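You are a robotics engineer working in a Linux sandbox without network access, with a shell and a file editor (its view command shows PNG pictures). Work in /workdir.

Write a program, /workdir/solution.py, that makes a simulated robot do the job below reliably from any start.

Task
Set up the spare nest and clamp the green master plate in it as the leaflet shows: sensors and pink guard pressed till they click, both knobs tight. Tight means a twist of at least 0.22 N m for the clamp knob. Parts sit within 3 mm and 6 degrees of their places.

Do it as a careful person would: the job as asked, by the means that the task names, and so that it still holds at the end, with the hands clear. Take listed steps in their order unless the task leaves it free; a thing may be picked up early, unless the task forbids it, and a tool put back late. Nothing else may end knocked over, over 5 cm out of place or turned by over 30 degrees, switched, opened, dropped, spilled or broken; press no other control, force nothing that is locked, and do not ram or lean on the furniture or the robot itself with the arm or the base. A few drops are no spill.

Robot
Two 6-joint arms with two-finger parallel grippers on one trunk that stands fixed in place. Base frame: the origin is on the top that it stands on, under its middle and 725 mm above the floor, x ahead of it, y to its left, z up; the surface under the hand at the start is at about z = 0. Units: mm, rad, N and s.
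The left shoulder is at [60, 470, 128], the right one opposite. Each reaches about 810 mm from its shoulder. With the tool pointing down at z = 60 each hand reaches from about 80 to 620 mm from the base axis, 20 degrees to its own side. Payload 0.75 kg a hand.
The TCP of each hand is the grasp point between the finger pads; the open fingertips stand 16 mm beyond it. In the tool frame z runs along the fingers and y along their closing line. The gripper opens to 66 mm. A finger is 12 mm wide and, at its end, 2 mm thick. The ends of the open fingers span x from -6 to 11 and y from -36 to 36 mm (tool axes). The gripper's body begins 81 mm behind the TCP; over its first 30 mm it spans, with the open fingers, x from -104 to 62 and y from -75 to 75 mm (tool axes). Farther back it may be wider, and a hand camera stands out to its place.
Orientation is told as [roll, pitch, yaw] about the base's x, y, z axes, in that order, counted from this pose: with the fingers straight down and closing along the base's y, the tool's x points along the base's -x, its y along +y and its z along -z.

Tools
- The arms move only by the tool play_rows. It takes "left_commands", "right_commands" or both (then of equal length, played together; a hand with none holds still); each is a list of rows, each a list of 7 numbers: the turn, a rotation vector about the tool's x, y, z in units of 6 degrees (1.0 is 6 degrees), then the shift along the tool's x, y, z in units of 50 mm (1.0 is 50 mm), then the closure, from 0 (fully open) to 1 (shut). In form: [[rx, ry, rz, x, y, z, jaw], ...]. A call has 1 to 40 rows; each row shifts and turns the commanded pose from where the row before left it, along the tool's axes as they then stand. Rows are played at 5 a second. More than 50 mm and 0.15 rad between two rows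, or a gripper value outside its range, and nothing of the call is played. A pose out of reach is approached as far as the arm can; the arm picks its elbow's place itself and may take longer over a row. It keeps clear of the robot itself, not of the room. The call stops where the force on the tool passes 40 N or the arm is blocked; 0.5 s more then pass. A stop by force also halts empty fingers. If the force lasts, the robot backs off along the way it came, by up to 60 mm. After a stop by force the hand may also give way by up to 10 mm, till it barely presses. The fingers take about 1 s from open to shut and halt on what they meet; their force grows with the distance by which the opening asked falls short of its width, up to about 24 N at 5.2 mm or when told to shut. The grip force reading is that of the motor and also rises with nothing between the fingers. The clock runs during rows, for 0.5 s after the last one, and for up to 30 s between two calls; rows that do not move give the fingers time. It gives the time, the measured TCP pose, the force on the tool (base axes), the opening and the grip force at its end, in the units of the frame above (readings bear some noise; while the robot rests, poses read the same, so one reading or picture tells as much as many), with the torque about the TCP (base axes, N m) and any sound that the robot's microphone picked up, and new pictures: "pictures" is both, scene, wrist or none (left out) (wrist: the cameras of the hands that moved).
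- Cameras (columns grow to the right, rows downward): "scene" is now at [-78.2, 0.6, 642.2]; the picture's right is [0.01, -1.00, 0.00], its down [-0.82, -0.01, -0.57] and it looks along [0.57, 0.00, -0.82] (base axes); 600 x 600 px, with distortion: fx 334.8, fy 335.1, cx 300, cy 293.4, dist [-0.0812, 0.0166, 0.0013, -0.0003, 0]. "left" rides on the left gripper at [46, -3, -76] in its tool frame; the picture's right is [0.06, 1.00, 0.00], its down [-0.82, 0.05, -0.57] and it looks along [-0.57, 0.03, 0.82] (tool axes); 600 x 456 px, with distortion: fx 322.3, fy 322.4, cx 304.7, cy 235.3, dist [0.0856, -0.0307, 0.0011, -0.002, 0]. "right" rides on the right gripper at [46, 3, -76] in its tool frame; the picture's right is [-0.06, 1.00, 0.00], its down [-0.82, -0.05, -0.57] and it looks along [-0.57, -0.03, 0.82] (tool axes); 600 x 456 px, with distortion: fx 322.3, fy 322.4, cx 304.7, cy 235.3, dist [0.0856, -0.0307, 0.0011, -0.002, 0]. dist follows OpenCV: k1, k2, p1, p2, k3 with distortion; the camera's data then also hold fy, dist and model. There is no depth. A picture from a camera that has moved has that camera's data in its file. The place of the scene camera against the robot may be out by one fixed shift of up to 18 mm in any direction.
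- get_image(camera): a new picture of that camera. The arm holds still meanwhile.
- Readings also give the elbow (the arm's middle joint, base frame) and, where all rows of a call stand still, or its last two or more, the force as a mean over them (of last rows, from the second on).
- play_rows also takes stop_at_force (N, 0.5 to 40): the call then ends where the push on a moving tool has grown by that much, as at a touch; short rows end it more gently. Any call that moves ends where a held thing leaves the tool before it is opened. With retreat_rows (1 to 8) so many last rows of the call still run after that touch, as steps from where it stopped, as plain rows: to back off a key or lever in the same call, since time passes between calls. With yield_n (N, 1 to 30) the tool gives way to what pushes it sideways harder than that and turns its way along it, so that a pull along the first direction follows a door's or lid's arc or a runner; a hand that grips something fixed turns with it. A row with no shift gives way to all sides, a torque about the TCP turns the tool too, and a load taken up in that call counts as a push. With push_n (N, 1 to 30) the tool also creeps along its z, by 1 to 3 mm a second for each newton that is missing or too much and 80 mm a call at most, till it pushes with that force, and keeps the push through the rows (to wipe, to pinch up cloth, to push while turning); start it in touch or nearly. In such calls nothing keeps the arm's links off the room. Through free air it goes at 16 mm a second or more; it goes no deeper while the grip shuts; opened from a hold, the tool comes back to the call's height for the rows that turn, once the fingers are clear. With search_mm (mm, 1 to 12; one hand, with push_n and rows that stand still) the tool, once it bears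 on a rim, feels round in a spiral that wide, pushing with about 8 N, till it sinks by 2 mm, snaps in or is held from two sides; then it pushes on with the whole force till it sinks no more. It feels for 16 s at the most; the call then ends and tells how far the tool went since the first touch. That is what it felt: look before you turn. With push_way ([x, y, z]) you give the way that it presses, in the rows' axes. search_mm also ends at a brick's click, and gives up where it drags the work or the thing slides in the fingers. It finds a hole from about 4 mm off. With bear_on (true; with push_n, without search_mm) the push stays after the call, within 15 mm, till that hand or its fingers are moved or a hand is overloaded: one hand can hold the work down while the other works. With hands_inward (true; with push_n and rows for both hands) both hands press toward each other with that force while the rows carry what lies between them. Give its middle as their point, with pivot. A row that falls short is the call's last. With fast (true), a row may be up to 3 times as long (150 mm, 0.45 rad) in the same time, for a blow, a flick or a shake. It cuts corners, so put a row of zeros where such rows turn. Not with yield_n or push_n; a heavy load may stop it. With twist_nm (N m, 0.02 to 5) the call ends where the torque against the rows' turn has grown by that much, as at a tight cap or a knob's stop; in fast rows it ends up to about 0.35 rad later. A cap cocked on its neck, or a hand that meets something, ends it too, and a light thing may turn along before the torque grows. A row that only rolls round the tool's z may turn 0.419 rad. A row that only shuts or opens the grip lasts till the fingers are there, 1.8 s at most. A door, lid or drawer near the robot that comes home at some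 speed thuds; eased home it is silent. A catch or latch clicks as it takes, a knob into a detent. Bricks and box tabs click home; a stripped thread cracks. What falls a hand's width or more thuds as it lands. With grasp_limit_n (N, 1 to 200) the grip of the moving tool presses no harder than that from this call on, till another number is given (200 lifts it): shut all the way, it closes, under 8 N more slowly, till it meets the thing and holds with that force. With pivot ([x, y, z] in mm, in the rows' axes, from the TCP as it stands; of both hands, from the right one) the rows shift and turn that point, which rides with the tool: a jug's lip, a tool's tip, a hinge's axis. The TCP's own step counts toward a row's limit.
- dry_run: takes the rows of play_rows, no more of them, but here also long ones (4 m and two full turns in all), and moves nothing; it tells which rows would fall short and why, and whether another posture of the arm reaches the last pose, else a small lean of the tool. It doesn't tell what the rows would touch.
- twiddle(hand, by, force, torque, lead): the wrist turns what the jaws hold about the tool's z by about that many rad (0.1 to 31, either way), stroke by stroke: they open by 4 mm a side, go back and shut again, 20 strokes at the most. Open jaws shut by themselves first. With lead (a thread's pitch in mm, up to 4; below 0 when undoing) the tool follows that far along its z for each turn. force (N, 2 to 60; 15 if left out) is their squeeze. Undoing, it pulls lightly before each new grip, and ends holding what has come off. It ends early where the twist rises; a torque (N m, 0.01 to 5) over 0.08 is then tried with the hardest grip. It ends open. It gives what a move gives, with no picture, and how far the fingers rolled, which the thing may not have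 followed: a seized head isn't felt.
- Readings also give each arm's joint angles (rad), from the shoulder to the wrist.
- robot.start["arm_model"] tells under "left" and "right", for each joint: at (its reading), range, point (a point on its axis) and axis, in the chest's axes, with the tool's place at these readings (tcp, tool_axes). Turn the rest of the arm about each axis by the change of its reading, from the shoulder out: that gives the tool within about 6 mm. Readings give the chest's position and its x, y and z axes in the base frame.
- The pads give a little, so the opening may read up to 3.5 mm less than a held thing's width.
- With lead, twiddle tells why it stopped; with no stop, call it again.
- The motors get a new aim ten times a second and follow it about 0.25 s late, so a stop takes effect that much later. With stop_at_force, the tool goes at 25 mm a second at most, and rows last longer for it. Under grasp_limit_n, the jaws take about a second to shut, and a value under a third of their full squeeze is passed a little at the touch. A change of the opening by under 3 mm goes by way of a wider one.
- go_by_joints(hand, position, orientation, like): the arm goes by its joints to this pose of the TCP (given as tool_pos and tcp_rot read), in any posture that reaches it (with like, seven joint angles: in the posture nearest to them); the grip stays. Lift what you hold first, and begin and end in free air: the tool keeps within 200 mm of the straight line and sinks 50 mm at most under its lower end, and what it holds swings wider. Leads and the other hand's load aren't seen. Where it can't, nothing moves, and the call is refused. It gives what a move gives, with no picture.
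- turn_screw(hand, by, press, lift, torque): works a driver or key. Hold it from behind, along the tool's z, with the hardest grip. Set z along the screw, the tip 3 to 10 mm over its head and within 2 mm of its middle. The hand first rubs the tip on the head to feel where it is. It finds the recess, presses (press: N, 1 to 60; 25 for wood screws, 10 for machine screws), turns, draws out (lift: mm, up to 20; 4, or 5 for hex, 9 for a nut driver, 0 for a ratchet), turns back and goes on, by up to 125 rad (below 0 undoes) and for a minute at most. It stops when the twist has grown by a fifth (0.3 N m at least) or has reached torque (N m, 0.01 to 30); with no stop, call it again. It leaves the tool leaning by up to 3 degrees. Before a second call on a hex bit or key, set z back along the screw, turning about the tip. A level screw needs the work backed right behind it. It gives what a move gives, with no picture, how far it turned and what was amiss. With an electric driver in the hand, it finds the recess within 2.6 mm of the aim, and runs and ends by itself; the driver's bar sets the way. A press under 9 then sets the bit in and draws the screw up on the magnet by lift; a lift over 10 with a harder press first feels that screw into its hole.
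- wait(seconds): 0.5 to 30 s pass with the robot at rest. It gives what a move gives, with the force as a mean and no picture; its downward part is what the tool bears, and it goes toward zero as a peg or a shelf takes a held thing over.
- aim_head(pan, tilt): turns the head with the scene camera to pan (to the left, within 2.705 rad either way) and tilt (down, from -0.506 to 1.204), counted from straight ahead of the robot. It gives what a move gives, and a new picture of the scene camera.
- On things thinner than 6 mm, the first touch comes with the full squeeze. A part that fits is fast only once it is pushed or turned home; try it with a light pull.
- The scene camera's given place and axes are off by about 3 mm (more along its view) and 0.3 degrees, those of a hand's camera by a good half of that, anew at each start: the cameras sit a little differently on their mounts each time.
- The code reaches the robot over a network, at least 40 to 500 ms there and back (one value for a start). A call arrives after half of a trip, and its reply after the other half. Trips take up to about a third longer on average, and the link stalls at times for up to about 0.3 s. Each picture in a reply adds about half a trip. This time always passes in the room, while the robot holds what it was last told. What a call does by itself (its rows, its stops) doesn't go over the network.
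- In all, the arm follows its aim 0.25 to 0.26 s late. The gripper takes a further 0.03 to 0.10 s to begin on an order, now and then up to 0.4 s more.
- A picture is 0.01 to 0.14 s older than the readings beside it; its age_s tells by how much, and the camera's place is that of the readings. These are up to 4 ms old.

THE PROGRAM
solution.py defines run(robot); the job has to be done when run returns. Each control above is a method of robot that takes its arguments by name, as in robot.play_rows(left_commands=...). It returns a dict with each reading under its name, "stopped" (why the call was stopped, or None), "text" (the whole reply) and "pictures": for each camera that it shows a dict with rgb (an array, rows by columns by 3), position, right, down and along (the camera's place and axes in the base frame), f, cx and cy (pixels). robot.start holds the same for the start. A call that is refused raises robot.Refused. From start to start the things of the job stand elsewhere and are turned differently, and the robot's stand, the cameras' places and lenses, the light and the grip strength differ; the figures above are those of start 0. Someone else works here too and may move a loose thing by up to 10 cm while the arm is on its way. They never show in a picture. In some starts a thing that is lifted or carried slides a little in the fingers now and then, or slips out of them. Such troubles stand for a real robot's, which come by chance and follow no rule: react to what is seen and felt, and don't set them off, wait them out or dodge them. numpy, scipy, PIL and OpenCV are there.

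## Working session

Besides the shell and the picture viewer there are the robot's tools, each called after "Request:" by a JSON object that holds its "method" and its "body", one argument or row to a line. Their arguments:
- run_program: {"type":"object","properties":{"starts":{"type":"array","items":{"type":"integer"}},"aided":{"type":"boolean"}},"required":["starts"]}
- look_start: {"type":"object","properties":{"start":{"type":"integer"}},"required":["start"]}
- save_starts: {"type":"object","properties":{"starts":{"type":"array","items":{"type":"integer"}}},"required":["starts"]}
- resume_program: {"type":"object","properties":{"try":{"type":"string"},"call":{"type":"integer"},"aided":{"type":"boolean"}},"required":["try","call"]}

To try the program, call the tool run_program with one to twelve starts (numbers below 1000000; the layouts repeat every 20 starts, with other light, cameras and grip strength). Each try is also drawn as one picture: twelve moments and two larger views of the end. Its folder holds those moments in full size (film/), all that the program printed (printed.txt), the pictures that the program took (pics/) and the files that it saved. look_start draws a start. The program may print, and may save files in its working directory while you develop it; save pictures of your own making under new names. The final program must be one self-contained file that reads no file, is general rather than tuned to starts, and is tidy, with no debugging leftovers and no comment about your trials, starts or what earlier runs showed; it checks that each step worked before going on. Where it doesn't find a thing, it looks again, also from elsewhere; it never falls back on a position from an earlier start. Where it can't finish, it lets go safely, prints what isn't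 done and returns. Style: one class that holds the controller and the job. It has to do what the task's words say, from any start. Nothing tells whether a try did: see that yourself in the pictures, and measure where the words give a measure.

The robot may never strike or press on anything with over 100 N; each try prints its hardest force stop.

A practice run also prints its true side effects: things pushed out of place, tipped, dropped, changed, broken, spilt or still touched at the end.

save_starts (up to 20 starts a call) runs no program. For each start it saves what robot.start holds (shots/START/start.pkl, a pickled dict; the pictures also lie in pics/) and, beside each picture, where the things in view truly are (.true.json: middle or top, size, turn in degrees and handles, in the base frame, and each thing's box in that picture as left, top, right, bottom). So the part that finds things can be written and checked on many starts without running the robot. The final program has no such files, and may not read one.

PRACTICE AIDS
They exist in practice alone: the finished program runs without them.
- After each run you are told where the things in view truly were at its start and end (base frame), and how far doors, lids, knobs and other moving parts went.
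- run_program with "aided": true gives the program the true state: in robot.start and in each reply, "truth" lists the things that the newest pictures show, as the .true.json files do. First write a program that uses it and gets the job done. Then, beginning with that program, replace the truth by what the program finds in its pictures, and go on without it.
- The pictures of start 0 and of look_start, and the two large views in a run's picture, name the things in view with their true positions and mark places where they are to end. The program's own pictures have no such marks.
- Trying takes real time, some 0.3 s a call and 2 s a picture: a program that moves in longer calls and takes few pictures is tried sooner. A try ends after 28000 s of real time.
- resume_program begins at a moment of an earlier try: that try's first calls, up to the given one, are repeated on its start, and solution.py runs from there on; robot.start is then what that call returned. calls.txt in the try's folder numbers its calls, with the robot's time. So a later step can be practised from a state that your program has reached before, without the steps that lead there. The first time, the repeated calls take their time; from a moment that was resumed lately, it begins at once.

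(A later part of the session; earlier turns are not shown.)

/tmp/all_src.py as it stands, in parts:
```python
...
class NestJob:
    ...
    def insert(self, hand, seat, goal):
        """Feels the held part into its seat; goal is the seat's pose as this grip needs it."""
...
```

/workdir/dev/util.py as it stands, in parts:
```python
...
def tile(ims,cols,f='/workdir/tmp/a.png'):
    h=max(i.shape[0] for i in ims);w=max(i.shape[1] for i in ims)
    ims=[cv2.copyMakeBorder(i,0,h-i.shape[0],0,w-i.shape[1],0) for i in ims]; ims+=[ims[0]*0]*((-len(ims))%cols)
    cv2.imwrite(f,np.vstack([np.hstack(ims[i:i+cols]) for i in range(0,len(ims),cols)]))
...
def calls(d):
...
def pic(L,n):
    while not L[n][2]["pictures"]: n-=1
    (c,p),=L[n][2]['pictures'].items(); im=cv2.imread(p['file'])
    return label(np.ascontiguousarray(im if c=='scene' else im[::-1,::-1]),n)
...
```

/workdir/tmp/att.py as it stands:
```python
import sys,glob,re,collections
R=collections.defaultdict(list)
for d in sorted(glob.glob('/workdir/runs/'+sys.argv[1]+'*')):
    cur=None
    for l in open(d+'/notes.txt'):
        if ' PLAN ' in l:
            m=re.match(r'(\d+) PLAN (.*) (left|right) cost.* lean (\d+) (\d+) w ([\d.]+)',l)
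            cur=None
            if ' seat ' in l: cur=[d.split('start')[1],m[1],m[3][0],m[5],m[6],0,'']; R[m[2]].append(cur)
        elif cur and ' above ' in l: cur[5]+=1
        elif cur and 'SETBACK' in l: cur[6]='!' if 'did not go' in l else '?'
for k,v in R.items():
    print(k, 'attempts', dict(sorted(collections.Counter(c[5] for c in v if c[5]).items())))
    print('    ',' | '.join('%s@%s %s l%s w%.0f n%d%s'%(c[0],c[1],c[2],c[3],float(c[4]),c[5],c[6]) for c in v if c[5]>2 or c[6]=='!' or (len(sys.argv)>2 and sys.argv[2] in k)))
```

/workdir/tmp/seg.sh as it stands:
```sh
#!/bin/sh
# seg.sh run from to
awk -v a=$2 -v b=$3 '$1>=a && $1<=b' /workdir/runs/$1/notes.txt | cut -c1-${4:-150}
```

```bash
cd /workdir && tmp/seg.sh 020_start105 236 300 130; tmp/seg.sh 020_start105 396 420 130
```

```text
236     nest nest share 0.90 n 114 step [-0.26  0.77 -1.  ] [-0.05 -0.06 -0.1 ]
236     sits long block share 0.85 n 56 step [ 0.11 -0.17 -1.02] [0.93 0.13 0.35]
236 PLAN short block left cost 0.4 lean 0 0 w 22.0 [220. -30.  50.] [329. 132.  54.] seat True t 510 cpu 33
238     measure short block share 0.70 n 44 step [-0.55 -3.45 -0.05] [-0.02  0.07 -0.25]
238     obs [180. -36. 161.] seeds 2 NEW pillar[202. -87.   0.] q0.82 t0 GONE pillar[200. -85.  -0.] q0.85 t0
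241     pre [0.3  1.28 0.74] [0.87 0.29 0.11]
244     held short block share 0.74 n 31 step [ 0.53  0.06 -0.09] [-0.06 -0.23  0.02]
246     held short block share 0.64 n 27 step [0.01 0.01 0.09] [-0.02 -0.11 -0.01]
246     nest nest share 0.85 n 63 step [-0.23 -0.46 -0.01] [-0.13 -0.03 -0.16]
248      above [ 0.15  0.59 15.01] [-0.53 -0.46  0.04]
249      stirred [-0.57 -1.03 10.44] [-0.74 -0.12 -0.45]
251     held short block share 0.63 n 27 step [ 0.01  0.01 -0.27] [-0.02 -0.75 -0.  ]
251     nest nest share 0.89 n 63 step [-0.18 -0.39 -0.31] [-0.18  0.   -0.05]
253      above [-0.66  0.41 14.54] [-0.25 -0.54  0.07]
254      stirred [-0.22 -1.57 10.98] [-0.75 -0.25 -0.3 ]
256     held short block share 0.70 n 30 step [ 0.01  0.02 -0.06] [-0.01 -0.16  0.01]
256     nest nest share 0.92 n 66 step [-0.39 -0.17 -0.6 ] [-0.03  0.01 -0.18]
260      above [ 1.21 -0.19 14.88] [-0.45 -0.46  0.3 ]
261      stirred [ 1.36 -2.25 13.  ] [-0.73 -0.23 -0.31]
263     held short block share 0.60 n 25 step [ 0.01 -0.01  0.68] [ 0.03  0.5  -0.  ]
263     nest nest share 0.94 n 67 step [-0.37 -0.28 -0.4 ] [-0.1   0.05 -0.1 ]
265      above [-0.35  2.33 16.43] [-0.51 -0.56  0.24]
266      stirred [ 0.19 -0.84 11.87] [-1.02 -0.43 -0.13]
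268     held short block share 0.69 n 29 step [-0.05  0.03  0.59] [-0.01 -0.24  0.01]
268     nest nest share 0.92 n 66 step [-0.42 -0.17 -0.37] [-0.1  -0.02 -0.07]
270      above [-1.55 -0.43 14.7 ] [ 0.13  0.1  -0.06]
271      stirred [-0.92 -1.43 11.59] [ 0.24 -0.09 -0.45]
273     held short block share 0.60 n 26 step [-0.06  0.01 -0.1 ] [-0.   -0.27  0.  ]
273     nest nest share 0.93 n 67 step [-0.43  0.06 -0.36] [-0.04  0.04 -0.06]
275      above [ 1.07  1.23 15.87] [-0.34 -0.48 -0.07]
276      stirred [ 1.1   0.44 11.69] [-0.32 -0.09 -0.39]
278     held short block share 0.60 n 25 step [ 0.07 -0.06 -0.06] [-0.01  0.25 -0.01]
278     nest nest share 0.86 n 65 step [-0.31 -0.19 -0.42] [-0.08  0.   -0.06]
280      above [-2.33  0.25 15.93] [-0.68 -0.31 -0.31]
281      stirred [ 0.18 -1.86 11.72] [-0.8  -0.59 -0.24]
283     held short block share 0.69 n 29 step [ 0.04  0.01 -0.01] [0.04 0.04 0.01]
283     nest nest share 0.90 n 66 step [-0.13 -0.31 -0.44] [-0.14  0.03 -0.09]
286      above [ 0.09 -0.13 17.04] [-0.34 -0.18  0.2 ]
287      stirred [ 1.61 -0.62 11.63] [-0.07 -0.28 -0.7 ]
288 SETBACK the short block did not go into its seat [331.27 127.94  82.86]
291     held short block share 0.74 n 31 step [-0.27 -0.07 -0.2 ] [ 0.05  0.51 -0.02]
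295 PLAN short block left cost 0.7 lean 1 0 w 22.0 [178. 302.  50.] [329. 132.  54.] seat True t 630 cpu 36
297     measure short block share 0.65 n 41 step [ 0.18  0.53 -0.03] [0.02 0.   1.82]
297     obs [149. 335. 157.] seeds 1
396 PLAN short block left cost 0.7 lean 0 0 w 40.0 [180. 300.  50.] [329. 132.  54.] seat True t 828 cpu 42
398     measure short block share 0.88 n 61 step [1.61 0.87 0.48] [ 0.05  0.22 -0.42]
398     obs [137. 308. 158.] seeds 1
402     pre [ 0.8  -0.21  0.65] [ 0.41  0.23 -0.08]
405     held short block share 0.88 n 37 step [0.41 0.02 0.12] [-0.03  0.24  0.06]
407     held short block share 0.88 n 37 step [0.03 0.11 0.  ] [-0.01 -0.05  0.01]
407     nest nest share 0.68 n 186 step [-0.52 -0.21  0.23] [ 0.07  0.12 -0.08]
411      above [-0.9   0.26 16.43] [-0.64 -0.29 -0.02]
412      stirred [-0.33  0.31  4.98] [ 0.19 -0.06 -0.15]
413      pushed [-0.41 -0.28 -0.48] [0.21 0.33 0.03]
416     nest nest share 0.76 n 264 step [-0.17  0.07  0.03] [ 0.1   0.09 -0.18]
416     sits short block share 0.94 n 50 step [-0.17 -0.24 -0.68] [-0.5   0.8   0.08]
416 PLAN pin right cost 0.8 lean 15 15 w 15 [ 320. -378.   -0.] [502. -40.   5.] seat True t 866 cpu 44
419     measure pin share 0.76 n 122 step [ 0.37  0.8  -0.  ] [-0.04  0.05 -2.23]
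419     obs [ 261. -395.  147.] seeds 0
```

```bash
cd /workdir && cat > tmp/sh.py <<'E'
import sys; sys.path.insert(0,'/workdir/dev')
from util import *
# sh.py RUN n1 n2 ... : picture + dbg overlays
d='/workdir/runs/'+sys.argv[1]; L=calls(d); ims=[]
for n in map(int,sys.argv[2:]):
    while not L[n][2]['pictures']: n-=1
    row=[cv2.resize(pic(L,n),(447,340))]+[cv2.imread(f) for f in sorted(glob.glob(f'{d}/dbg_{n:04d}_*.jpg'))]
    ims.append(np.hstack(row))
tile(ims,1)
E
python tmp/sh.py 020_start105 246 283 407
```

```text
(no output)
```

View /workdir/tmp/a.png

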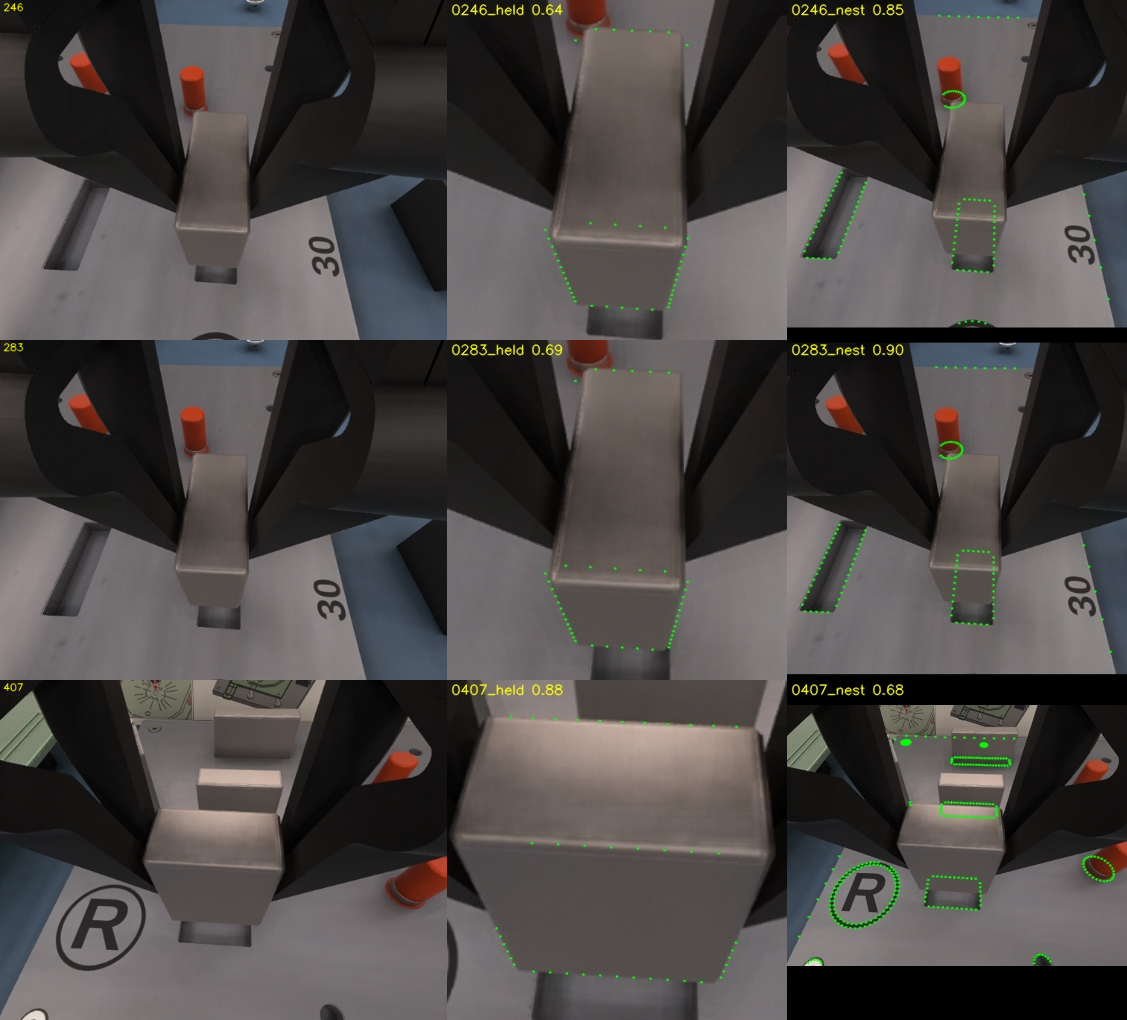

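```bash
cd /workdir && tmp/seg.sh 020_start105 354 396 230 | grep -v "held\|nest nest"; tmp/seg.sh 020_start105 160 213 250 | grep -v "held\|nest nest"; python tmp/sh.py 020_start105 238 297 381 398
```

```text
354 SETBACK the short block did not go into its seat [331.96 132.63  81.09]
361 PLAN medium block left cost 1.1 lean 5 5 w 18.0 [120.  20.  50.] [413. 123.  54.] seat True t 762 cpu 39
363     measure medium block share 0.79 n 38 step [ 0.16 -0.76 -0.08] [ 0.    0.01 -0.38]
363     obs [ 89.  33. 159.] seeds 3 NEW finger[181.  14.   0.] q0.83 t0 GONE finger[181.  17.   0.] q0.89 t0
366     pre [0.72 0.14 1.05] [ 0.17 -0.12  0.31]
374      above [-0.34  0.73 16.23] [-0.53 -0.33 -0.08]
375      stirred [-0.63  0.59  3.73] [ 0.07  0.03 -0.42]
376      pushed [-0.2  -0.21  0.73] [ 0.01 -0.02 -0.13]
379     sits medium block share 0.88 n 51 step [-0.2  -0.08 -1.3 ] [1.5  1.62 0.12]
379 PLAN short block left cost 0.7 lean 1 0 w 40.0 [179. 302.  50.] [329. 132.  54.] seat True t 795 cpu 40
381     measure short block share 0.36 n 25 step [ 0.39 -0.04 -0.01] [-0.    0.06  0.47]
381     obs [211. 329. 156.] seeds 1 NEW short block[196. 277.  20.] q0.94 t90 GONE short block[179. 302.  50.] q0.50 t179
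381 SETBACK the short block no longer lies as it did [176.83 298.08  82.61]
382 PLAN short block left cost 7.3 lean 35 55 w 22.0 [168. 318.  20.] [180. 300.   0.] rest False t 801 cpu 41
384     measure short block share 0.86 n 31 step [0.55 0.08 0.01] [-0.    0.    0.53]
384     obs [185. 284. 163.] seeds 0
387     pre [ 0.1   0.38 -0.21] [ 0.24  0.11 -0.02]
396 PLAN short block left cost 0.7 lean 0 0 w 40.0 [180. 300.  50.] [329. 132.  54.] seat True t 828 cpu 42
160 SETBACK the medium block did not go into its seat [415.31 119.53  85.03]
167 PLAN long block right cost 3.4 lean 0 0 w 14.0 [ 362. -260.   50.] [110.  80.  50.] rest False t 365 cpu 24
169     measure long block share 0.77 n 51 step [ 0.22  0.11 -0.05] [-0.   -0.   -0.07]
169     obs [ 320. -271.  159.] seeds 0
172     pre [-0.13  0.72  0.68] [-0.03  0.22 -0.22]
181 PLAN medium block right cost 3.2 lean 3 5 w 18.0 [ 113. -234.   51.] [120.  20.  50.] rest False t 390 cpu 26
183     measure medium block share 0.64 n 36 step [ 0.52 -0.47 -0.04] [ 0.02 -0.01  1.36]
183     obs [ 135. -266.  163.] seeds 1 NEW guard[100. -67.  -0.] q0.94 t0 GONE guard[106. -70.  22.] q0.55 t180
186     pre [ 0.26 -0.85  1.08] [-0.5  -0.04 -0.12]
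195 PLAN short block right cost 2.5 lean 25 25 w 22.0 [ 229. -180.   50.] [329. 132.  54.] seat True t 421 cpu 27
197     measure short block share 0.75 n 24 step [ 0.05  0.2  -0.1 ] [-0.    0.   -0.36]
197     obs [ 224. -182.  170.] seeds 4 NEW pillar[200. -85.  -0.] q0.89 t0 short block[ 224. -200.   20.] q0.71 t90 GONE pillar[201. -86.  -0.] q0.91 t0 short block[ 229. -180.    0.] q0.75 t0
197 SETBACK the short block no longer lies as it did [ 230.57 -173.81   81.78]
198 PLAN short block right cost 8.1 lean 40 50 w 22.0 [ 235. -152.   20.] [220. -30.   0.] rest False t 429 cpu 29
200     measure short block share 0.50 n 18 step [-1.42 -7.63  0.02] [ 0.   -0.   -0.05]
200     obs [ 230. -200.  162.] seeds 3 NEW short block[ 223. -201.   20.] q0.71 t90 GONE short block[ 224. -200.   20.] q0.45 t90
203     pre [ 0.37 -1.09 -0.4 ] [-0.62  0.23 -0.05]
213 PLAN long block left cost 0.7 lean 0 0 w 14.0 [110.  80.   0.] [496. 110.   4.] seat True t 463 cpu 31
```

View /workdir/tmp/a.png

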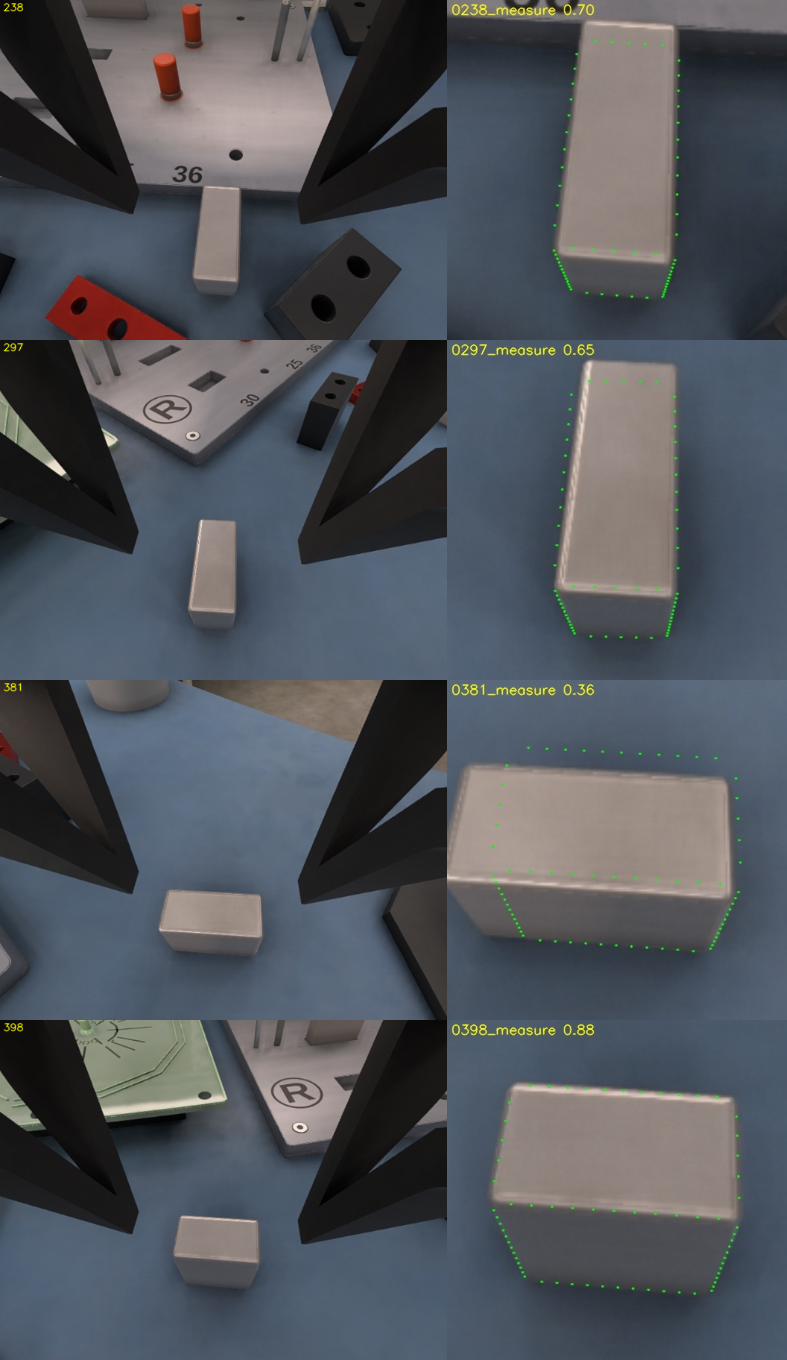

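```bash
cd /workdir && tmp/seg.sh 020_start117 126 217 130 | grep -v "obs\|pre " ; tmp/seg.sh 020_start119 145 204 130 | grep -v "obs\|pre "
```

```text
126 PLAN short block right cost 2.4 lean 25 25 w 22.0 [ 104. -275.   -0.] [342. 128.   4.] seat True t 251 cpu 23
128     measure short block share 0.84 n 43 step [-0.19 -0.34  0.16] [-0.    0.03  0.83]
134     held short block share 0.60 n 24 step [-0.18 -0.09 -0.25] [ 0.02  0.75 -0.06]
136     held short block share 0.62 n 24 step [ 1.06 -0.03 -1.  ] [ 0.01  0.72 -0.04]
136     nest nest share 0.96 n 69 step [0.58 0.71 0.27] [ 0.07 -0.01 -0.07]
140      above [ 0.66  0.32 19.43] [ 0.44 -0.28 -0.17]
141      stirred [ 0.62  3.9  15.41] [ 1.07  0.08 -0.38]
143     held short block share 0.77 n 30 step [0.03 0.02 0.05] [-0.02  0.    0.04]
143     nest nest share 0.95 n 100 step [0.52 0.83 0.6 ] [ 0.11 -0.   -0.07]
147      above [-0.2   0.32 19.44] [ 0.79 -0.27 -0.23]
148      stirred [ 0.19  3.04 12.94] [ 0.96 -0.26 -0.22]
150     held short block share 0.67 n 26 step [ 0.08 -0.01 -0.12] [-0.02 -0.1   0.04]
150     nest nest share 0.91 n 84 step [0.84 0.69 0.49] [ 0.09 -0.04 -0.11]
154      above [-0.95 -0.38 19.16] [ 0.51  0.05 -0.21]
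155      stirred [ 2.86  1.12 13.45] [ 0.8  -0.2  -0.21]
157     held short block share 0.49 n 19 step [-0.04  0.01 -0.06] [-0.02 -0.11  0.01]
157     nest nest share 0.86 n 83 step [0.72 0.68 0.38] [ 0.07 -0.03 -0.12]
161      above [-0.79  1.71 18.53] [ 0.63 -0.31 -0.16]
162      stirred [ 0.19  4.48 17.89] [ 1.21 -0.29 -0.15]
164     held short block share 0.72 n 29 step [-0.14 -0.01  0.47] [ 0.04  0.09 -0.03]
164     nest nest share 0.90 n 76 step [0.67 0.5  0.37] [ 0.07  0.02 -0.14]
168      above [-0.6  -0.75 10.7 ] [ 0.07 -0.35  0.31]
169      stirred [-0.3  -1.09  4.27] [-0.45  0.11 -0.08]
170      pushed [-0.23 -0.64  4.05] [-0.23  0.43 -0.29]
171      pushed [-0.07 -0.78  4.18] [-0.46  0.37 -0.21]
173     held short block share 0.60 n 24 step [-0.16 -0.1   0.25] [ 0.02  0.31 -0.06]
173     nest nest share 0.82 n 37 step [1.74 3.05 1.34] [ 0.03 -0.11  0.05]
176      above [ 0.84 -0.53 15.42] [-0.17 -0.1   0.31]
177      stirred [ 0.87 -0.51  4.58] [-0.57  0.25 -0.05]
178      pushed [ 1.07 -0.3   4.48] [-0.58  0.41 -0.16]
179      pushed [ 1.15 -0.24  4.39] [-0.63  0.3  -0.09]
181     held short block share 0.80 n 32 step [-0.01 -0.02 -0.16] [ 0.02  0.07 -0.01]
181     nest nest share 0.79 n 53 step [ 1.09  1.61 -3.38] [-0.16  0.17 -0.07]
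182      above [-2.39 -0.97 16.93] [ 0.17 -0.12  0.16]
183      stirred [ 0.57 -0.95  4.29] [-0.23 -0.14 -0.57]
184      pushed [ 1.16 -0.31  4.05] [ 0.11  0.14 -0.23]
185      pushed [ 1.2  -0.56  4.18] [-0.12 -0.02 -0.24]
187     held short block share 0.72 n 29 step [-0.05  0.   -0.05] [ 0.01 -0.25  0.01]
187     nest nest share 0.93 n 69 step [1.05 1.63 0.9 ] [ 0.07  0.   -0.06]
191      above [ 0.13 -2.57 14.45] [-0.17 -0.13  0.37]
192      stirred [ 1.38  2.43 15.62] [ 1.16 -0.28 -0.2 ]
193 SETBACK the short block did not go into its seat [346.26 132.15  85.43]
196     held short block share 0.41 n 17 step [0.47 0.05 0.36] [-0.    0.59  0.02]
196     held short block share 0.60 n 25 step [-0.07 -0.01  0.32] [-0.04  0.1   0.04]
200 PLAN short block right cost 2.3 lean 23 25 w 22.0 [ 110. -262.   51.] [342. 128.  54.] seat True t 412 cpu 27
202     measure short block share 0.75 n 24 step [ 0.74  5.06 -0.06] [ 0.   -0.   -0.03]
208     held short block share 0.81 n 13 step [0.04 0.02 0.37] [ 0.   -0.29  0.03]
208     held short block share 0.94 n 15 step [-0.29 -0.05  0.83] [-0.03 -0.02 -0.01]
210     held short block share 0.81 n 13 step [-0.38  0.07  1.9 ] [ 0.03 -0.38  0.03]
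210     held short block share 0.81 n 13 step [-0.38  0.07  1.9 ] [ 0.03 -0.38  0.03]
210     nest nest share 0.96 n 108 step [ 0.29 -0.21  0.53] [ 0.11 -0.02 -0.07]
212      above [-0.67 -0.42 18.81] [ 0.42 -0.03 -0.01]
213      stirred [ 0.04 -1.26  2.63] [-0.15  0.26 -0.41]
214      pushed [ 0.62 -0.15  1.73] [ 0.02  0.23 -0.03]
217     nest nest share 0.93 n 171 step [ 0.47 -0.05  0.32] [ 0.14 -0.05 -0.04]
217     sits short block share 1.00 n 32 step [ 0.2   0.52 -1.88] [-0.59  0.21 -0.  ]
217 PLAN long block left cost 0.6 lean 0 0 w 14.0 [140.  40.  50.] [509. 105.  54.] seat True t 448 cpu 28
145     nest nest share 0.73 n 82 step [ 0.01  0.87 -1.43] [-0.02 -0.14 -0.13]
145     sits long block share 0.78 n 36 step [-0.   -0.27  0.51] [ 0.56 -0.11  0.92]
145 PLAN short block right cost 2.6 lean 25 25 w 22.0 [ 408. -173.   -0.] [320. 140.   4.] seat True t 359 cpu 27
148     measure short block share 0.97 n 31 step [ 2.79 -2.4  -0.78] [-8.94 -7.55 -0.64]
155     held short block share 0.67 n 12 step [ 0.18 -0.01  1.72] [-0.01 -1.3   0.  ]
155     held short block share 0.72 n 13 step [ 0.19 -0.01  1.7 ] [-0.01 -1.3   0.  ]
157     held short block share 0.83 n 15 step [0.16 0.03 1.68] [ 0.01 -1.12  0.01]
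157     held short block share 0.83 n 15 step [0.16 0.03 1.67] [ 0.02 -1.12  0.01]
157     nest nest share 0.97 n 105 step [-1.07  0.81  0.88] [ 0.01  0.04 -0.1 ]
161      above [-0.17  0.84 18.45] [ 0.68 -0.11 -0.11]
162      stirred [-0.31  1.47  9.12] [ 0.51 -0.    0.34]
163      pushed [-0.05  3.31  9.05] [ 0.75  0.24 -0.17]
164      pushed [-0.18  1.98  8.09] [ 0.3   0.27 -0.17]
166     held short block share 0.78 n 14 step [0.43 0.07 0.35] [ 0.03 -0.55  0.03]
166     held short block share 0.78 n 14 step [0.43 0.07 0.35] [ 0.03 -0.55  0.03]
166     nest nest share 0.97 n 129 step [-0.15  0.09  0.12] [ 0.14  0.04 -0.14]
168      above [ 0.01 -0.7  15.04] [-0.07  0.07 -0.33]
169      stirred [-1.31  1.65  8.08] [ 0.34  0.41 -0.06]
170      pushed [-1.13  3.28  8.4 ] [0.57 0.3  0.01]
171      pushed [-1.05  2.73  7.07] [0.28 0.26 0.21]
173     held short block share 0.50 n 8 step [-0.12  0.08 -0.42] [0.03 0.48 0.04]
173     held short block share 0.50 n 8 step [-0.12  0.08 -0.42] [0.03 0.48 0.04]
173     nest nest share 0.85 n 123 step [-0.46  0.41  0.63] [ 0.12  0.02 -0.07]
173 SETBACK the short block did not go into its seat [320.92 136.12  83.16]
176     held short block share 0.50 n 9 step [ 0.04  0.06 -0.04] [0.03 0.04 0.02]
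176     held short block share 0.50 n 9 step [ 0.04  0.06 -0.04] [0.03 0.04 0.02]
180 PLAN short block left cost 2.4 lean 23 25 w 22.0 [ 119. -177.   51.] [320. 140.  54.] seat True t 454 cpu 29
183     measure short block share 0.34 n 11 step [ 2.29 -3.41  0.06] [-0.   0.  -1.6]
183 SETBACK the short block no longer lies as it did [ 121.98 -172.91   81.93]
184 PLAN short block right cost 2.3 lean 25 25 w 22.0 [ 116. -201.    0.] [320. 140.   4.] seat True t 468 cpu 30
187     measure short block share 1.00 n 54 step [-2.34  4.32  0.22] [0.06 0.03 0.06]
193     held short block share 0.66 n 25 step [ 0.45  0.01 -1.59] [-0.04 -0.01  0.09]
195     held short block share 0.63 n 24 step [ 0.18  0.13 -0.57] [ 0.01 -0.25  0.05]
195     nest nest share 0.84 n 69 step [-0.65  1.66  1.08] [ 0.08  0.08 -0.11]
199      above [ 0.8  -1.16 16.67] [ 0.24 -0.33  0.14]
200      stirred [-0.77  0.38  2.26] [-0.26  0.11 -0.06]
201      pushed [-0.64  0.43  0.75] [-0.36  0.43 -0.1 ]
204     nest nest share 0.97 n 125 step [-0.3   1.56  1.27] [ 0.24  0.12 -0.21]
204     sits short block share 0.81 n 38 step [ 0.09 -0.02  0.55] [-0.96 -0.21 -0.1 ]
204 PLAN medium block left cost 0.4 lean 5 5 w 18.0 [129.  50.  50.] [404. 130.  54.] seat True t 517 cpu 31
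```

```bash
cd /workdir && python tmp/att.py 020 post | grep -A1 "^post"; python tmp/att.py 020 sensor | grep -A1 "^sensor"; tmp/seg.sh 020_start103 306 520 130 | grep -v "obs\|pre " | head -120
```

```text
post attempts {1: 35, 3: 1, 8: 2}
     100@264 r l30 w16 n1 | 100@285 l l25 w16 n1 | 100@319 r l30 w16 n1 | 101@473 r l25 w16 n1 | 101@492 l l25 w16 n1 | 101@516 r l25 w16 n1 | 102@314 r l30 w16 n1 | 102@333 l l25 w16 n1 | 102@354 r l30 w16 n1 | 103@250 r l30 w16 n1 | 103@271 l l25 w16 n1 | 103@321 l l40 w16 n8! | 103@416 l l40 w16 n8! | 103@493 l l35 w16 n1 | 104@343 r l20 w16 n1 | 104@363 l l35 w16 n1 | 104@383 r l20 w16 n1 | 105@478 r l30 w16 n1 | 105@496 l l25 w16 n1 | 105@520 r l30 w16 n3 | 109@220 r l30 w16 n1 | 109@239 l l25 w16 n1 | 109@258 r l30 w16 n1 | 110@331 r l30 w16 n1 | 110@349 l l25 w16 n1 | 110@369 r l30 w16 n1 | 111@233 r l30 w16 n1 | 111@253 l l25 w16 n1 | 111@275 r l30 w16 n1 | 113@347 r l30 w16 n1 | 113@366 l l20 w16 n1 | 113@391 r l30 w16 n1 | 117@354 r l25 w16 n1 | 117@374 l l25 w16 n1 | 117@401 r l25 w16 n1 | 119@283 r l30 w16 n1 | 119@303 l l25 w16 n1 | 119@322 r l30 w16 n1
sensor attempts {1: 22, 2: 2, 4: 1, 8: 1}
     100@62 r l15 w18 n1 | 100@82 r l5 w18 n1 | 101@103 r l15 w18 n1 | 101@136 r l40 w18 n8! | 101@232 r l40 w18 n4! | 101@295 r l5 w18 n0? | 101@298 r l55 w18 n1 | 102@66 r l15 w18 n2 | 102@92 r l20 w18 n1 | 103@56 r l15 w18 n1 | 103@75 r l15 w18 n1 | 104@49 r l5 w18 n2 | 104@75 r l30 w18 n1 | 105@54 r l30 w18 n1 | 105@72 r l25 w18 n1 | 109@52 r l15 w18 n1 | 109@70 r l5 w18 n1 | 110@96 r l30 w18 n1 | 110@133 r l45 w18 n0? | 110@136 r l55 w18 n0? | 110@139 r l45 w18 n1 | 111@50 r l15 w18 n1 | 111@68 r l5 w18 n1 | 113@104 r l15 w18 n1 | 113@142 r l5 w18 n1 | 117@44 r l15 w18 n1 | 117@93 r l45 w18 n1 | 119@43 r l15 w18 n1 | 119@78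 r l45 w18 n1
306 PLAN post left cost 14.0 lean 0 0 w 16 [74. 60.  8.] [168. 331.   8.] rest False t 628 cpu 36
309     measure post share 0.87 n 91 step [-0.1  -1.98  0.32] [-0.   -0.05 -0.63]
315     held post share 0.69 n 61 step [ 0.31  0.23 -0.46] [ 0.01 -0.5   0.05]
317     held post share 0.73 n 65 step [ 0.    0.03 -0.07] [0.   0.24 0.01]
321 PLAN post left cost 9.9 lean 50 40 w 16 [168. 331.   8.] [520. 108.   5.] seat True t 660 cpu 37
323     measure post share 0.97 n 38 step [-0.12  0.89  0.13] [-0.    0.   -0.03]
329     held post share 0.76 n 32 step [ 0.41  0.14 -0.75] [0.02 0.4  0.01]
331     held post share 0.90 n 38 step [ 0.4   0.01 -0.66] [-0.01  0.27 -0.01]
331     nest nest share 0.71 n 36 step [-1.17 -0.37 -0.29] [-0.01 -0.01  0.01]
334      above [-0.43  0.79 16.01] [-0.3  -0.54 -0.21]
335      stirred [0.58 0.27 5.06] [ 0.02 -0.57 -0.01]
336      pushed [0.86 0.05 4.58] [ 0.61 -0.56 -0.79]
337      pushed [ 1.5  -0.06  4.2 ] [ 0.83 -0.63 -1.04]
339     held post share 0.88 n 37 step [ 0.11  0.04 -0.43] [ 0.1  -1.04  0.08]
339     nest nest share 0.67 n 32 step [-1.15 -0.6  -0.41] [-0.02 -0.01  0.05]
343      above [-0.73  0.53 15.65] [-0.33 -0.52  0.21]
344      stirred [0.68 0.47 5.6 ] [ 0.02 -0.39 -0.18]
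345      pushed [ 1.36 -0.25  5.46] [ 0.51 -0.57 -0.82]
346      pushed [ 2.23 -0.07  5.51] [ 0.59 -0.89 -0.83]
348     held post share 0.71 n 30 step [ 0.09  0.15 -0.4 ] [ 0.1  -1.94  0.09]
348     nest nest share 0.76 n 38 step [-1.07 -0.37 -0.68] [-0.02 -0.01 -0.03]
352      above [ 1.55 -2.75 16.75] [-0.83 -0.73 -0.43]
353      stirred [ 0.97 -0.22  6.91] [ 0.53 -0.23 -0.74]
354      pushed [ 1.19 -0.29  6.94] [ 0.82 -0.45 -0.84]
355      pushed [ 1.67 -0.41  6.55] [ 1.13 -0.39 -1.14]
357     held post share 0.79 n 33 step [-0.3  -0.04 -0.12] [ 0.01 -1.55  0.01]
357     nest nest share 0.82 n 41 step [-0.89 -0.43 -0.46] [-0.01 -0.01  0.  ]
361      above [-1.26  2.96 18.08] [-0.19 -0.28 -0.  ]
362      stirred [0.1  0.27 8.07] [ 0.11 -0.55 -0.43]
363      pushed [1.2  0.09 7.83] [ 0.49 -0.97 -0.72]
364      pushed [1.93 0.06 7.76] [ 0.57 -1.07 -1.03]
366     held post share 0.83 n 35 step [-0.22 -0.04 -0.19] [ 0.01 -2.34  0.01]
366     nest nest share 0.90 n 47 step [-1.07 -0.54 -0.43] [-0.01 -0.01  0.01]
370      above [-1.8  -2.02 17.3 ] [-0.15 -0.2  -0.29]
371      stirred [ 0.66 -0.27  8.58] [ 0.73 -0.45 -0.64]
373     held post share 0.81 n 34 step [-0.05 -0.02  0.13] [-0.   -0.08 -0.  ]
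373     nest nest share 0.70 n 38 step [-1.1  -0.66 -0.44] [ 0.   -0.01 -0.04]
377      above [ 1.02 -0.48 19.37] [-0.85 -0.47 -0.19]
378      stirred [1.1  0.13 8.36] [ 0.54 -0.41 -0.65]
379      pushed [1.66 0.03 8.5 ] [ 0.78 -0.69 -0.72]
380      pushed [2.32 0.1  8.52] [ 0.77 -0.81 -0.71]
382     held post share 0.79 n 33 step [-0.07  0.07 -0.24] [ 0.05 -2.2   0.05]
382     nest nest share 0.77 n 37 step [-1.07 -0.67 -0.37] [-0.01 -0.01  0.01]
386      above [-1.64  0.59 16.7 ] [-0.78 -0.69  0.32]
387      stirred [ 0.54  0.41 10.42] [ 0.06 -0.85 -0.38]
389     held post share 0.81 n 35 step [-0.22 -0.16  0.18] [-0.09  0.06 -0.09]
389     nest nest share 0.71 n 35 step [-0.99 -0.68 -0.4 ] [-0.01 -0.01  0.02]
393      above [ 1.58 -0.72 19.29] [-0.42 -0.62 -0.11]
394      stirred [1.3  0.14 9.06] [ 0.84 -0.26 -0.74]
395 SETBACK the post did not go into its seat [513.01 105.82  91.42]
398     held post share 0.86 n 37 step [-0.24  0.08 -0.2 ] [ 0.09 -1.2   0.1 ]
402 PLAN post left cost 14.8 lean 2 0 w 16 [111. 308.   8.] [168. 331.   8.] rest False t 848 cpu 40
404     measure post share 0.88 n 92 step [-1.03  0.92 -0.24] [0.01 0.04 0.17]
410     held post share 0.73 n 64 step [0.03 0.21 1.17] [ 0.    0.88 -0.05]
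412     held post share 0.75 n 66 step [-0.    0.03  0.26] [-0.    0.18 -0.04]
416 PLAN post left cost 10.7 lean 50 40 w 16 [168. 331.   8.] [520. 108.   5.] seat True t 876 cpu 40
418     measure post share 0.95 n 37 step [0.34 0.65 0.07] [-0.    0.   -0.46]
424     held post share 0.76 n 32 step [ 0.26  0.17 -0.62] [0.06 0.36 0.05]
426     held post share 0.86 n 36 step [ 0.32 -0.01 -0.64] [-0.01  0.2  -0.01]
426     nest nest share 1.00 n 14 step [-0.98 -0.07  0.15] [ 0.01 -0.01 -0.03]
428      above [-1.1   0.01 13.64] [-0.31 -0.2   0.04]
429      stirred [-1.2   0.17  2.91] [-0.11  0.03 -0.01]
430      pushed [ 0.7  -1.01  2.19] [-0.1  -0.51 -0.27]
431      pushed [ 1.53 -1.21  2.02] [-0.19 -0.62 -0.34]
433     held post share 0.76 n 31 step [ 0.27  0.23 -0.48] [ 0.14 -2.45  0.12]
433     nest nest share 0.93 n 13 step [-1.08  0.29  0.04] [-0.01 -0.01  0.03]
437      above [-1.12  0.55 13.4 ] [-0.35 -0.26  0.08]
438      stirred [-0.58 -0.25  4.72] [ 0.04 -0.05 -0.29]
439      pushed [ 0.48 -0.47  4.56] [ 0.04 -0.48 -0.32]
440      pushed [ 1.44 -1.22  4.38] [ 0.04 -0.65 -0.44]
442     held post share 0.85 n 34 step [ 0.15 -0.04  0.69] [-0.04 -1.07 -0.04]
442     nest nest share 0.67 n 12 step [-1.49  0.35 -0.14] [-0.   -0.01 -0.01]
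444      above [ 0.17 -0.16 14.2 ] [-0.15 -0.11  0.21]
445      stirred [ 0.58 -0.49  4.69] [ 0.1   0.06 -0.12]
446      pushed [ 1.53 -1.18  4.63] [ 0.1  -0.31 -0.14]
447      pushed [ 2.09 -1.18  4.33] [ 0.02 -0.31 -0.33]
449     held post share 0.82 n 33 step [-0.03  0.04  0.4 ] [ 0.06 -0.67  0.05]
449     nest nest share 0.71 n 12 step [-1.36  0.08 -0.11] [-0.   -0.01 -0.  ]
453      above [-0.77  3.01 17.58] [-0.11 -0.44 -0.01]
454      stirred [-0.1  -0.28  5.95] [-0.7  -0.24 -0.  ]
455      pushed [ 0.62 -0.71  5.58] [-0.09 -0.83 -0.57]
456      pushed [ 2.04 -1.31  5.52] [-0.21 -1.2  -0.71]
458     held post share 0.85 n 34 step [-0.14  0.    0.28] [ 0.02 -0.14  0.01]
458     nest nest share 0.62 n 10 step [-0.93  0.13 -0.11] [-0. -0. -0.]
460      above [-0.76 -1.25 15.6 ] [-0.3  -0.4  -0.44]
461      stirred [ 0.12 -0.52  5.25] [-0.16 -0.22  0.01]
462      pushed [ 1.45 -1.14  4.99] [ 0.06 -0.6  -0.44]
463      pushed [ 2.22 -1.14  4.9 ] [ 0.06 -0.71 -0.33]
465     held post share 0.78 n 31 step [-0.18 -0.01 -0.17] [ 0.01 -0.55  0.01]
465     nest nest share 0.71 n 10 step [-1.31 -0.2  -0.14] [ 0.   -0.01 -0.  ]
468      above [-0.02  1.73 14.05] [-0.18 -0.2   0.15]
469      stirred [ 0.03 -0.2   5.36] [-0.   -0.03 -0.53]
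470      pushed [ 1.36 -0.83  5.41] [ 0.04 -0.62 -0.63]
471      pushed [ 1.66 -0.99  5.21] [-0.   -0.67 -0.68]
473     held post share 0.85 n 34 step [0.17 0.   0.37] [-0.02  0.44 -0.02]
473     nest nest share 0.82 n 14 step [-1.15  0.16 -0.12] [-0.   -0.01 -0.  ]
475      above [-1.78  0.32 14.49] [-0.2  -0.32 -0.23]
476      stirred [-0.33 -0.61 10.54] [-0.41 -0.56 -0.46]
478     held post share 0.82 n 33 step [-0.03 -0.    0.16] [-0.02  0.02 -0.02]
478     nest nest share 0.76 n 13 step [-1.23 -0.04  0.02] [-0.   -0.01  0.  ]
482      above [ 0.77 -0.01 15.79] [ 0.68  0.27 -0.46]
483      stirred [ 1.91 -0.99  6.08] [0.37 0.56 0.25]
484      pushed [ 1.82 -0.46  3.6 ] [0.54 0.73 0.34]
485      pushed [ 2.27 -0.88  3.52] [0.54 0.62 0.34]
486 SETBACK the post did not go into its seat [513.31 105.58  94.58]
489     held post share 0.85 n 34 step [-0.91 -0.03 -1.31] [-0.02 -2.2  -0.02]
493 PLAN post left cost 10.2 lean 54 35 w 16 [166. 337.   8.] [520. 108.   5.] seat True t 1072 cpu 43
495     measure post share 1.00 n 37 step [0.58 1.17 0.04] [-0.    0.   -0.23]
501     held post share 0.93 n 27 step [ 0.22  0.16 -0.4 ] [ 0.06 -0.25  0.04]
504     held post share 0.86 n 24 step [ 0.18  0.03 -0.31] [0.02 0.23 0.02]
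504     nest nest share 0.75 n 18 step [-0.44 -0.25 -0.87] [-0.   -0.02 -0.04]
507      above [-0.51  0.54 15.27] [-0.59 -0.4   0.09]
508      stirred [-0.95  0.29  1.1 ] [ 0.26 -0.11 -0.26]
509      pushed [-0.04 -0.75 -0.28] [ 0.16 -0.22 -0.44]
512     nest nest share 1.00 n 11 step [-0.73  0.   -0.14] [-0.   -0.    0.02]
512     sits post share 0.96 n 51 step [-0.28 -0.37 -0.57] [ 0.09 -0.9   0.  ]
512 PLAN pillar left cost 1.5 lean 5 5 w 24.0 [102. -30.  43.] [403. 203.  59.] seat True t 1110 cpu 45
514     measure pillar share 0.79 n 85 step [ 1.08 -1.37  0.47] [0.03 0.1  0.05]
520     held pillar share 0.69 n 59 step [-0.14  0.18 -0.92] [0.03 0.27 0.05]
```

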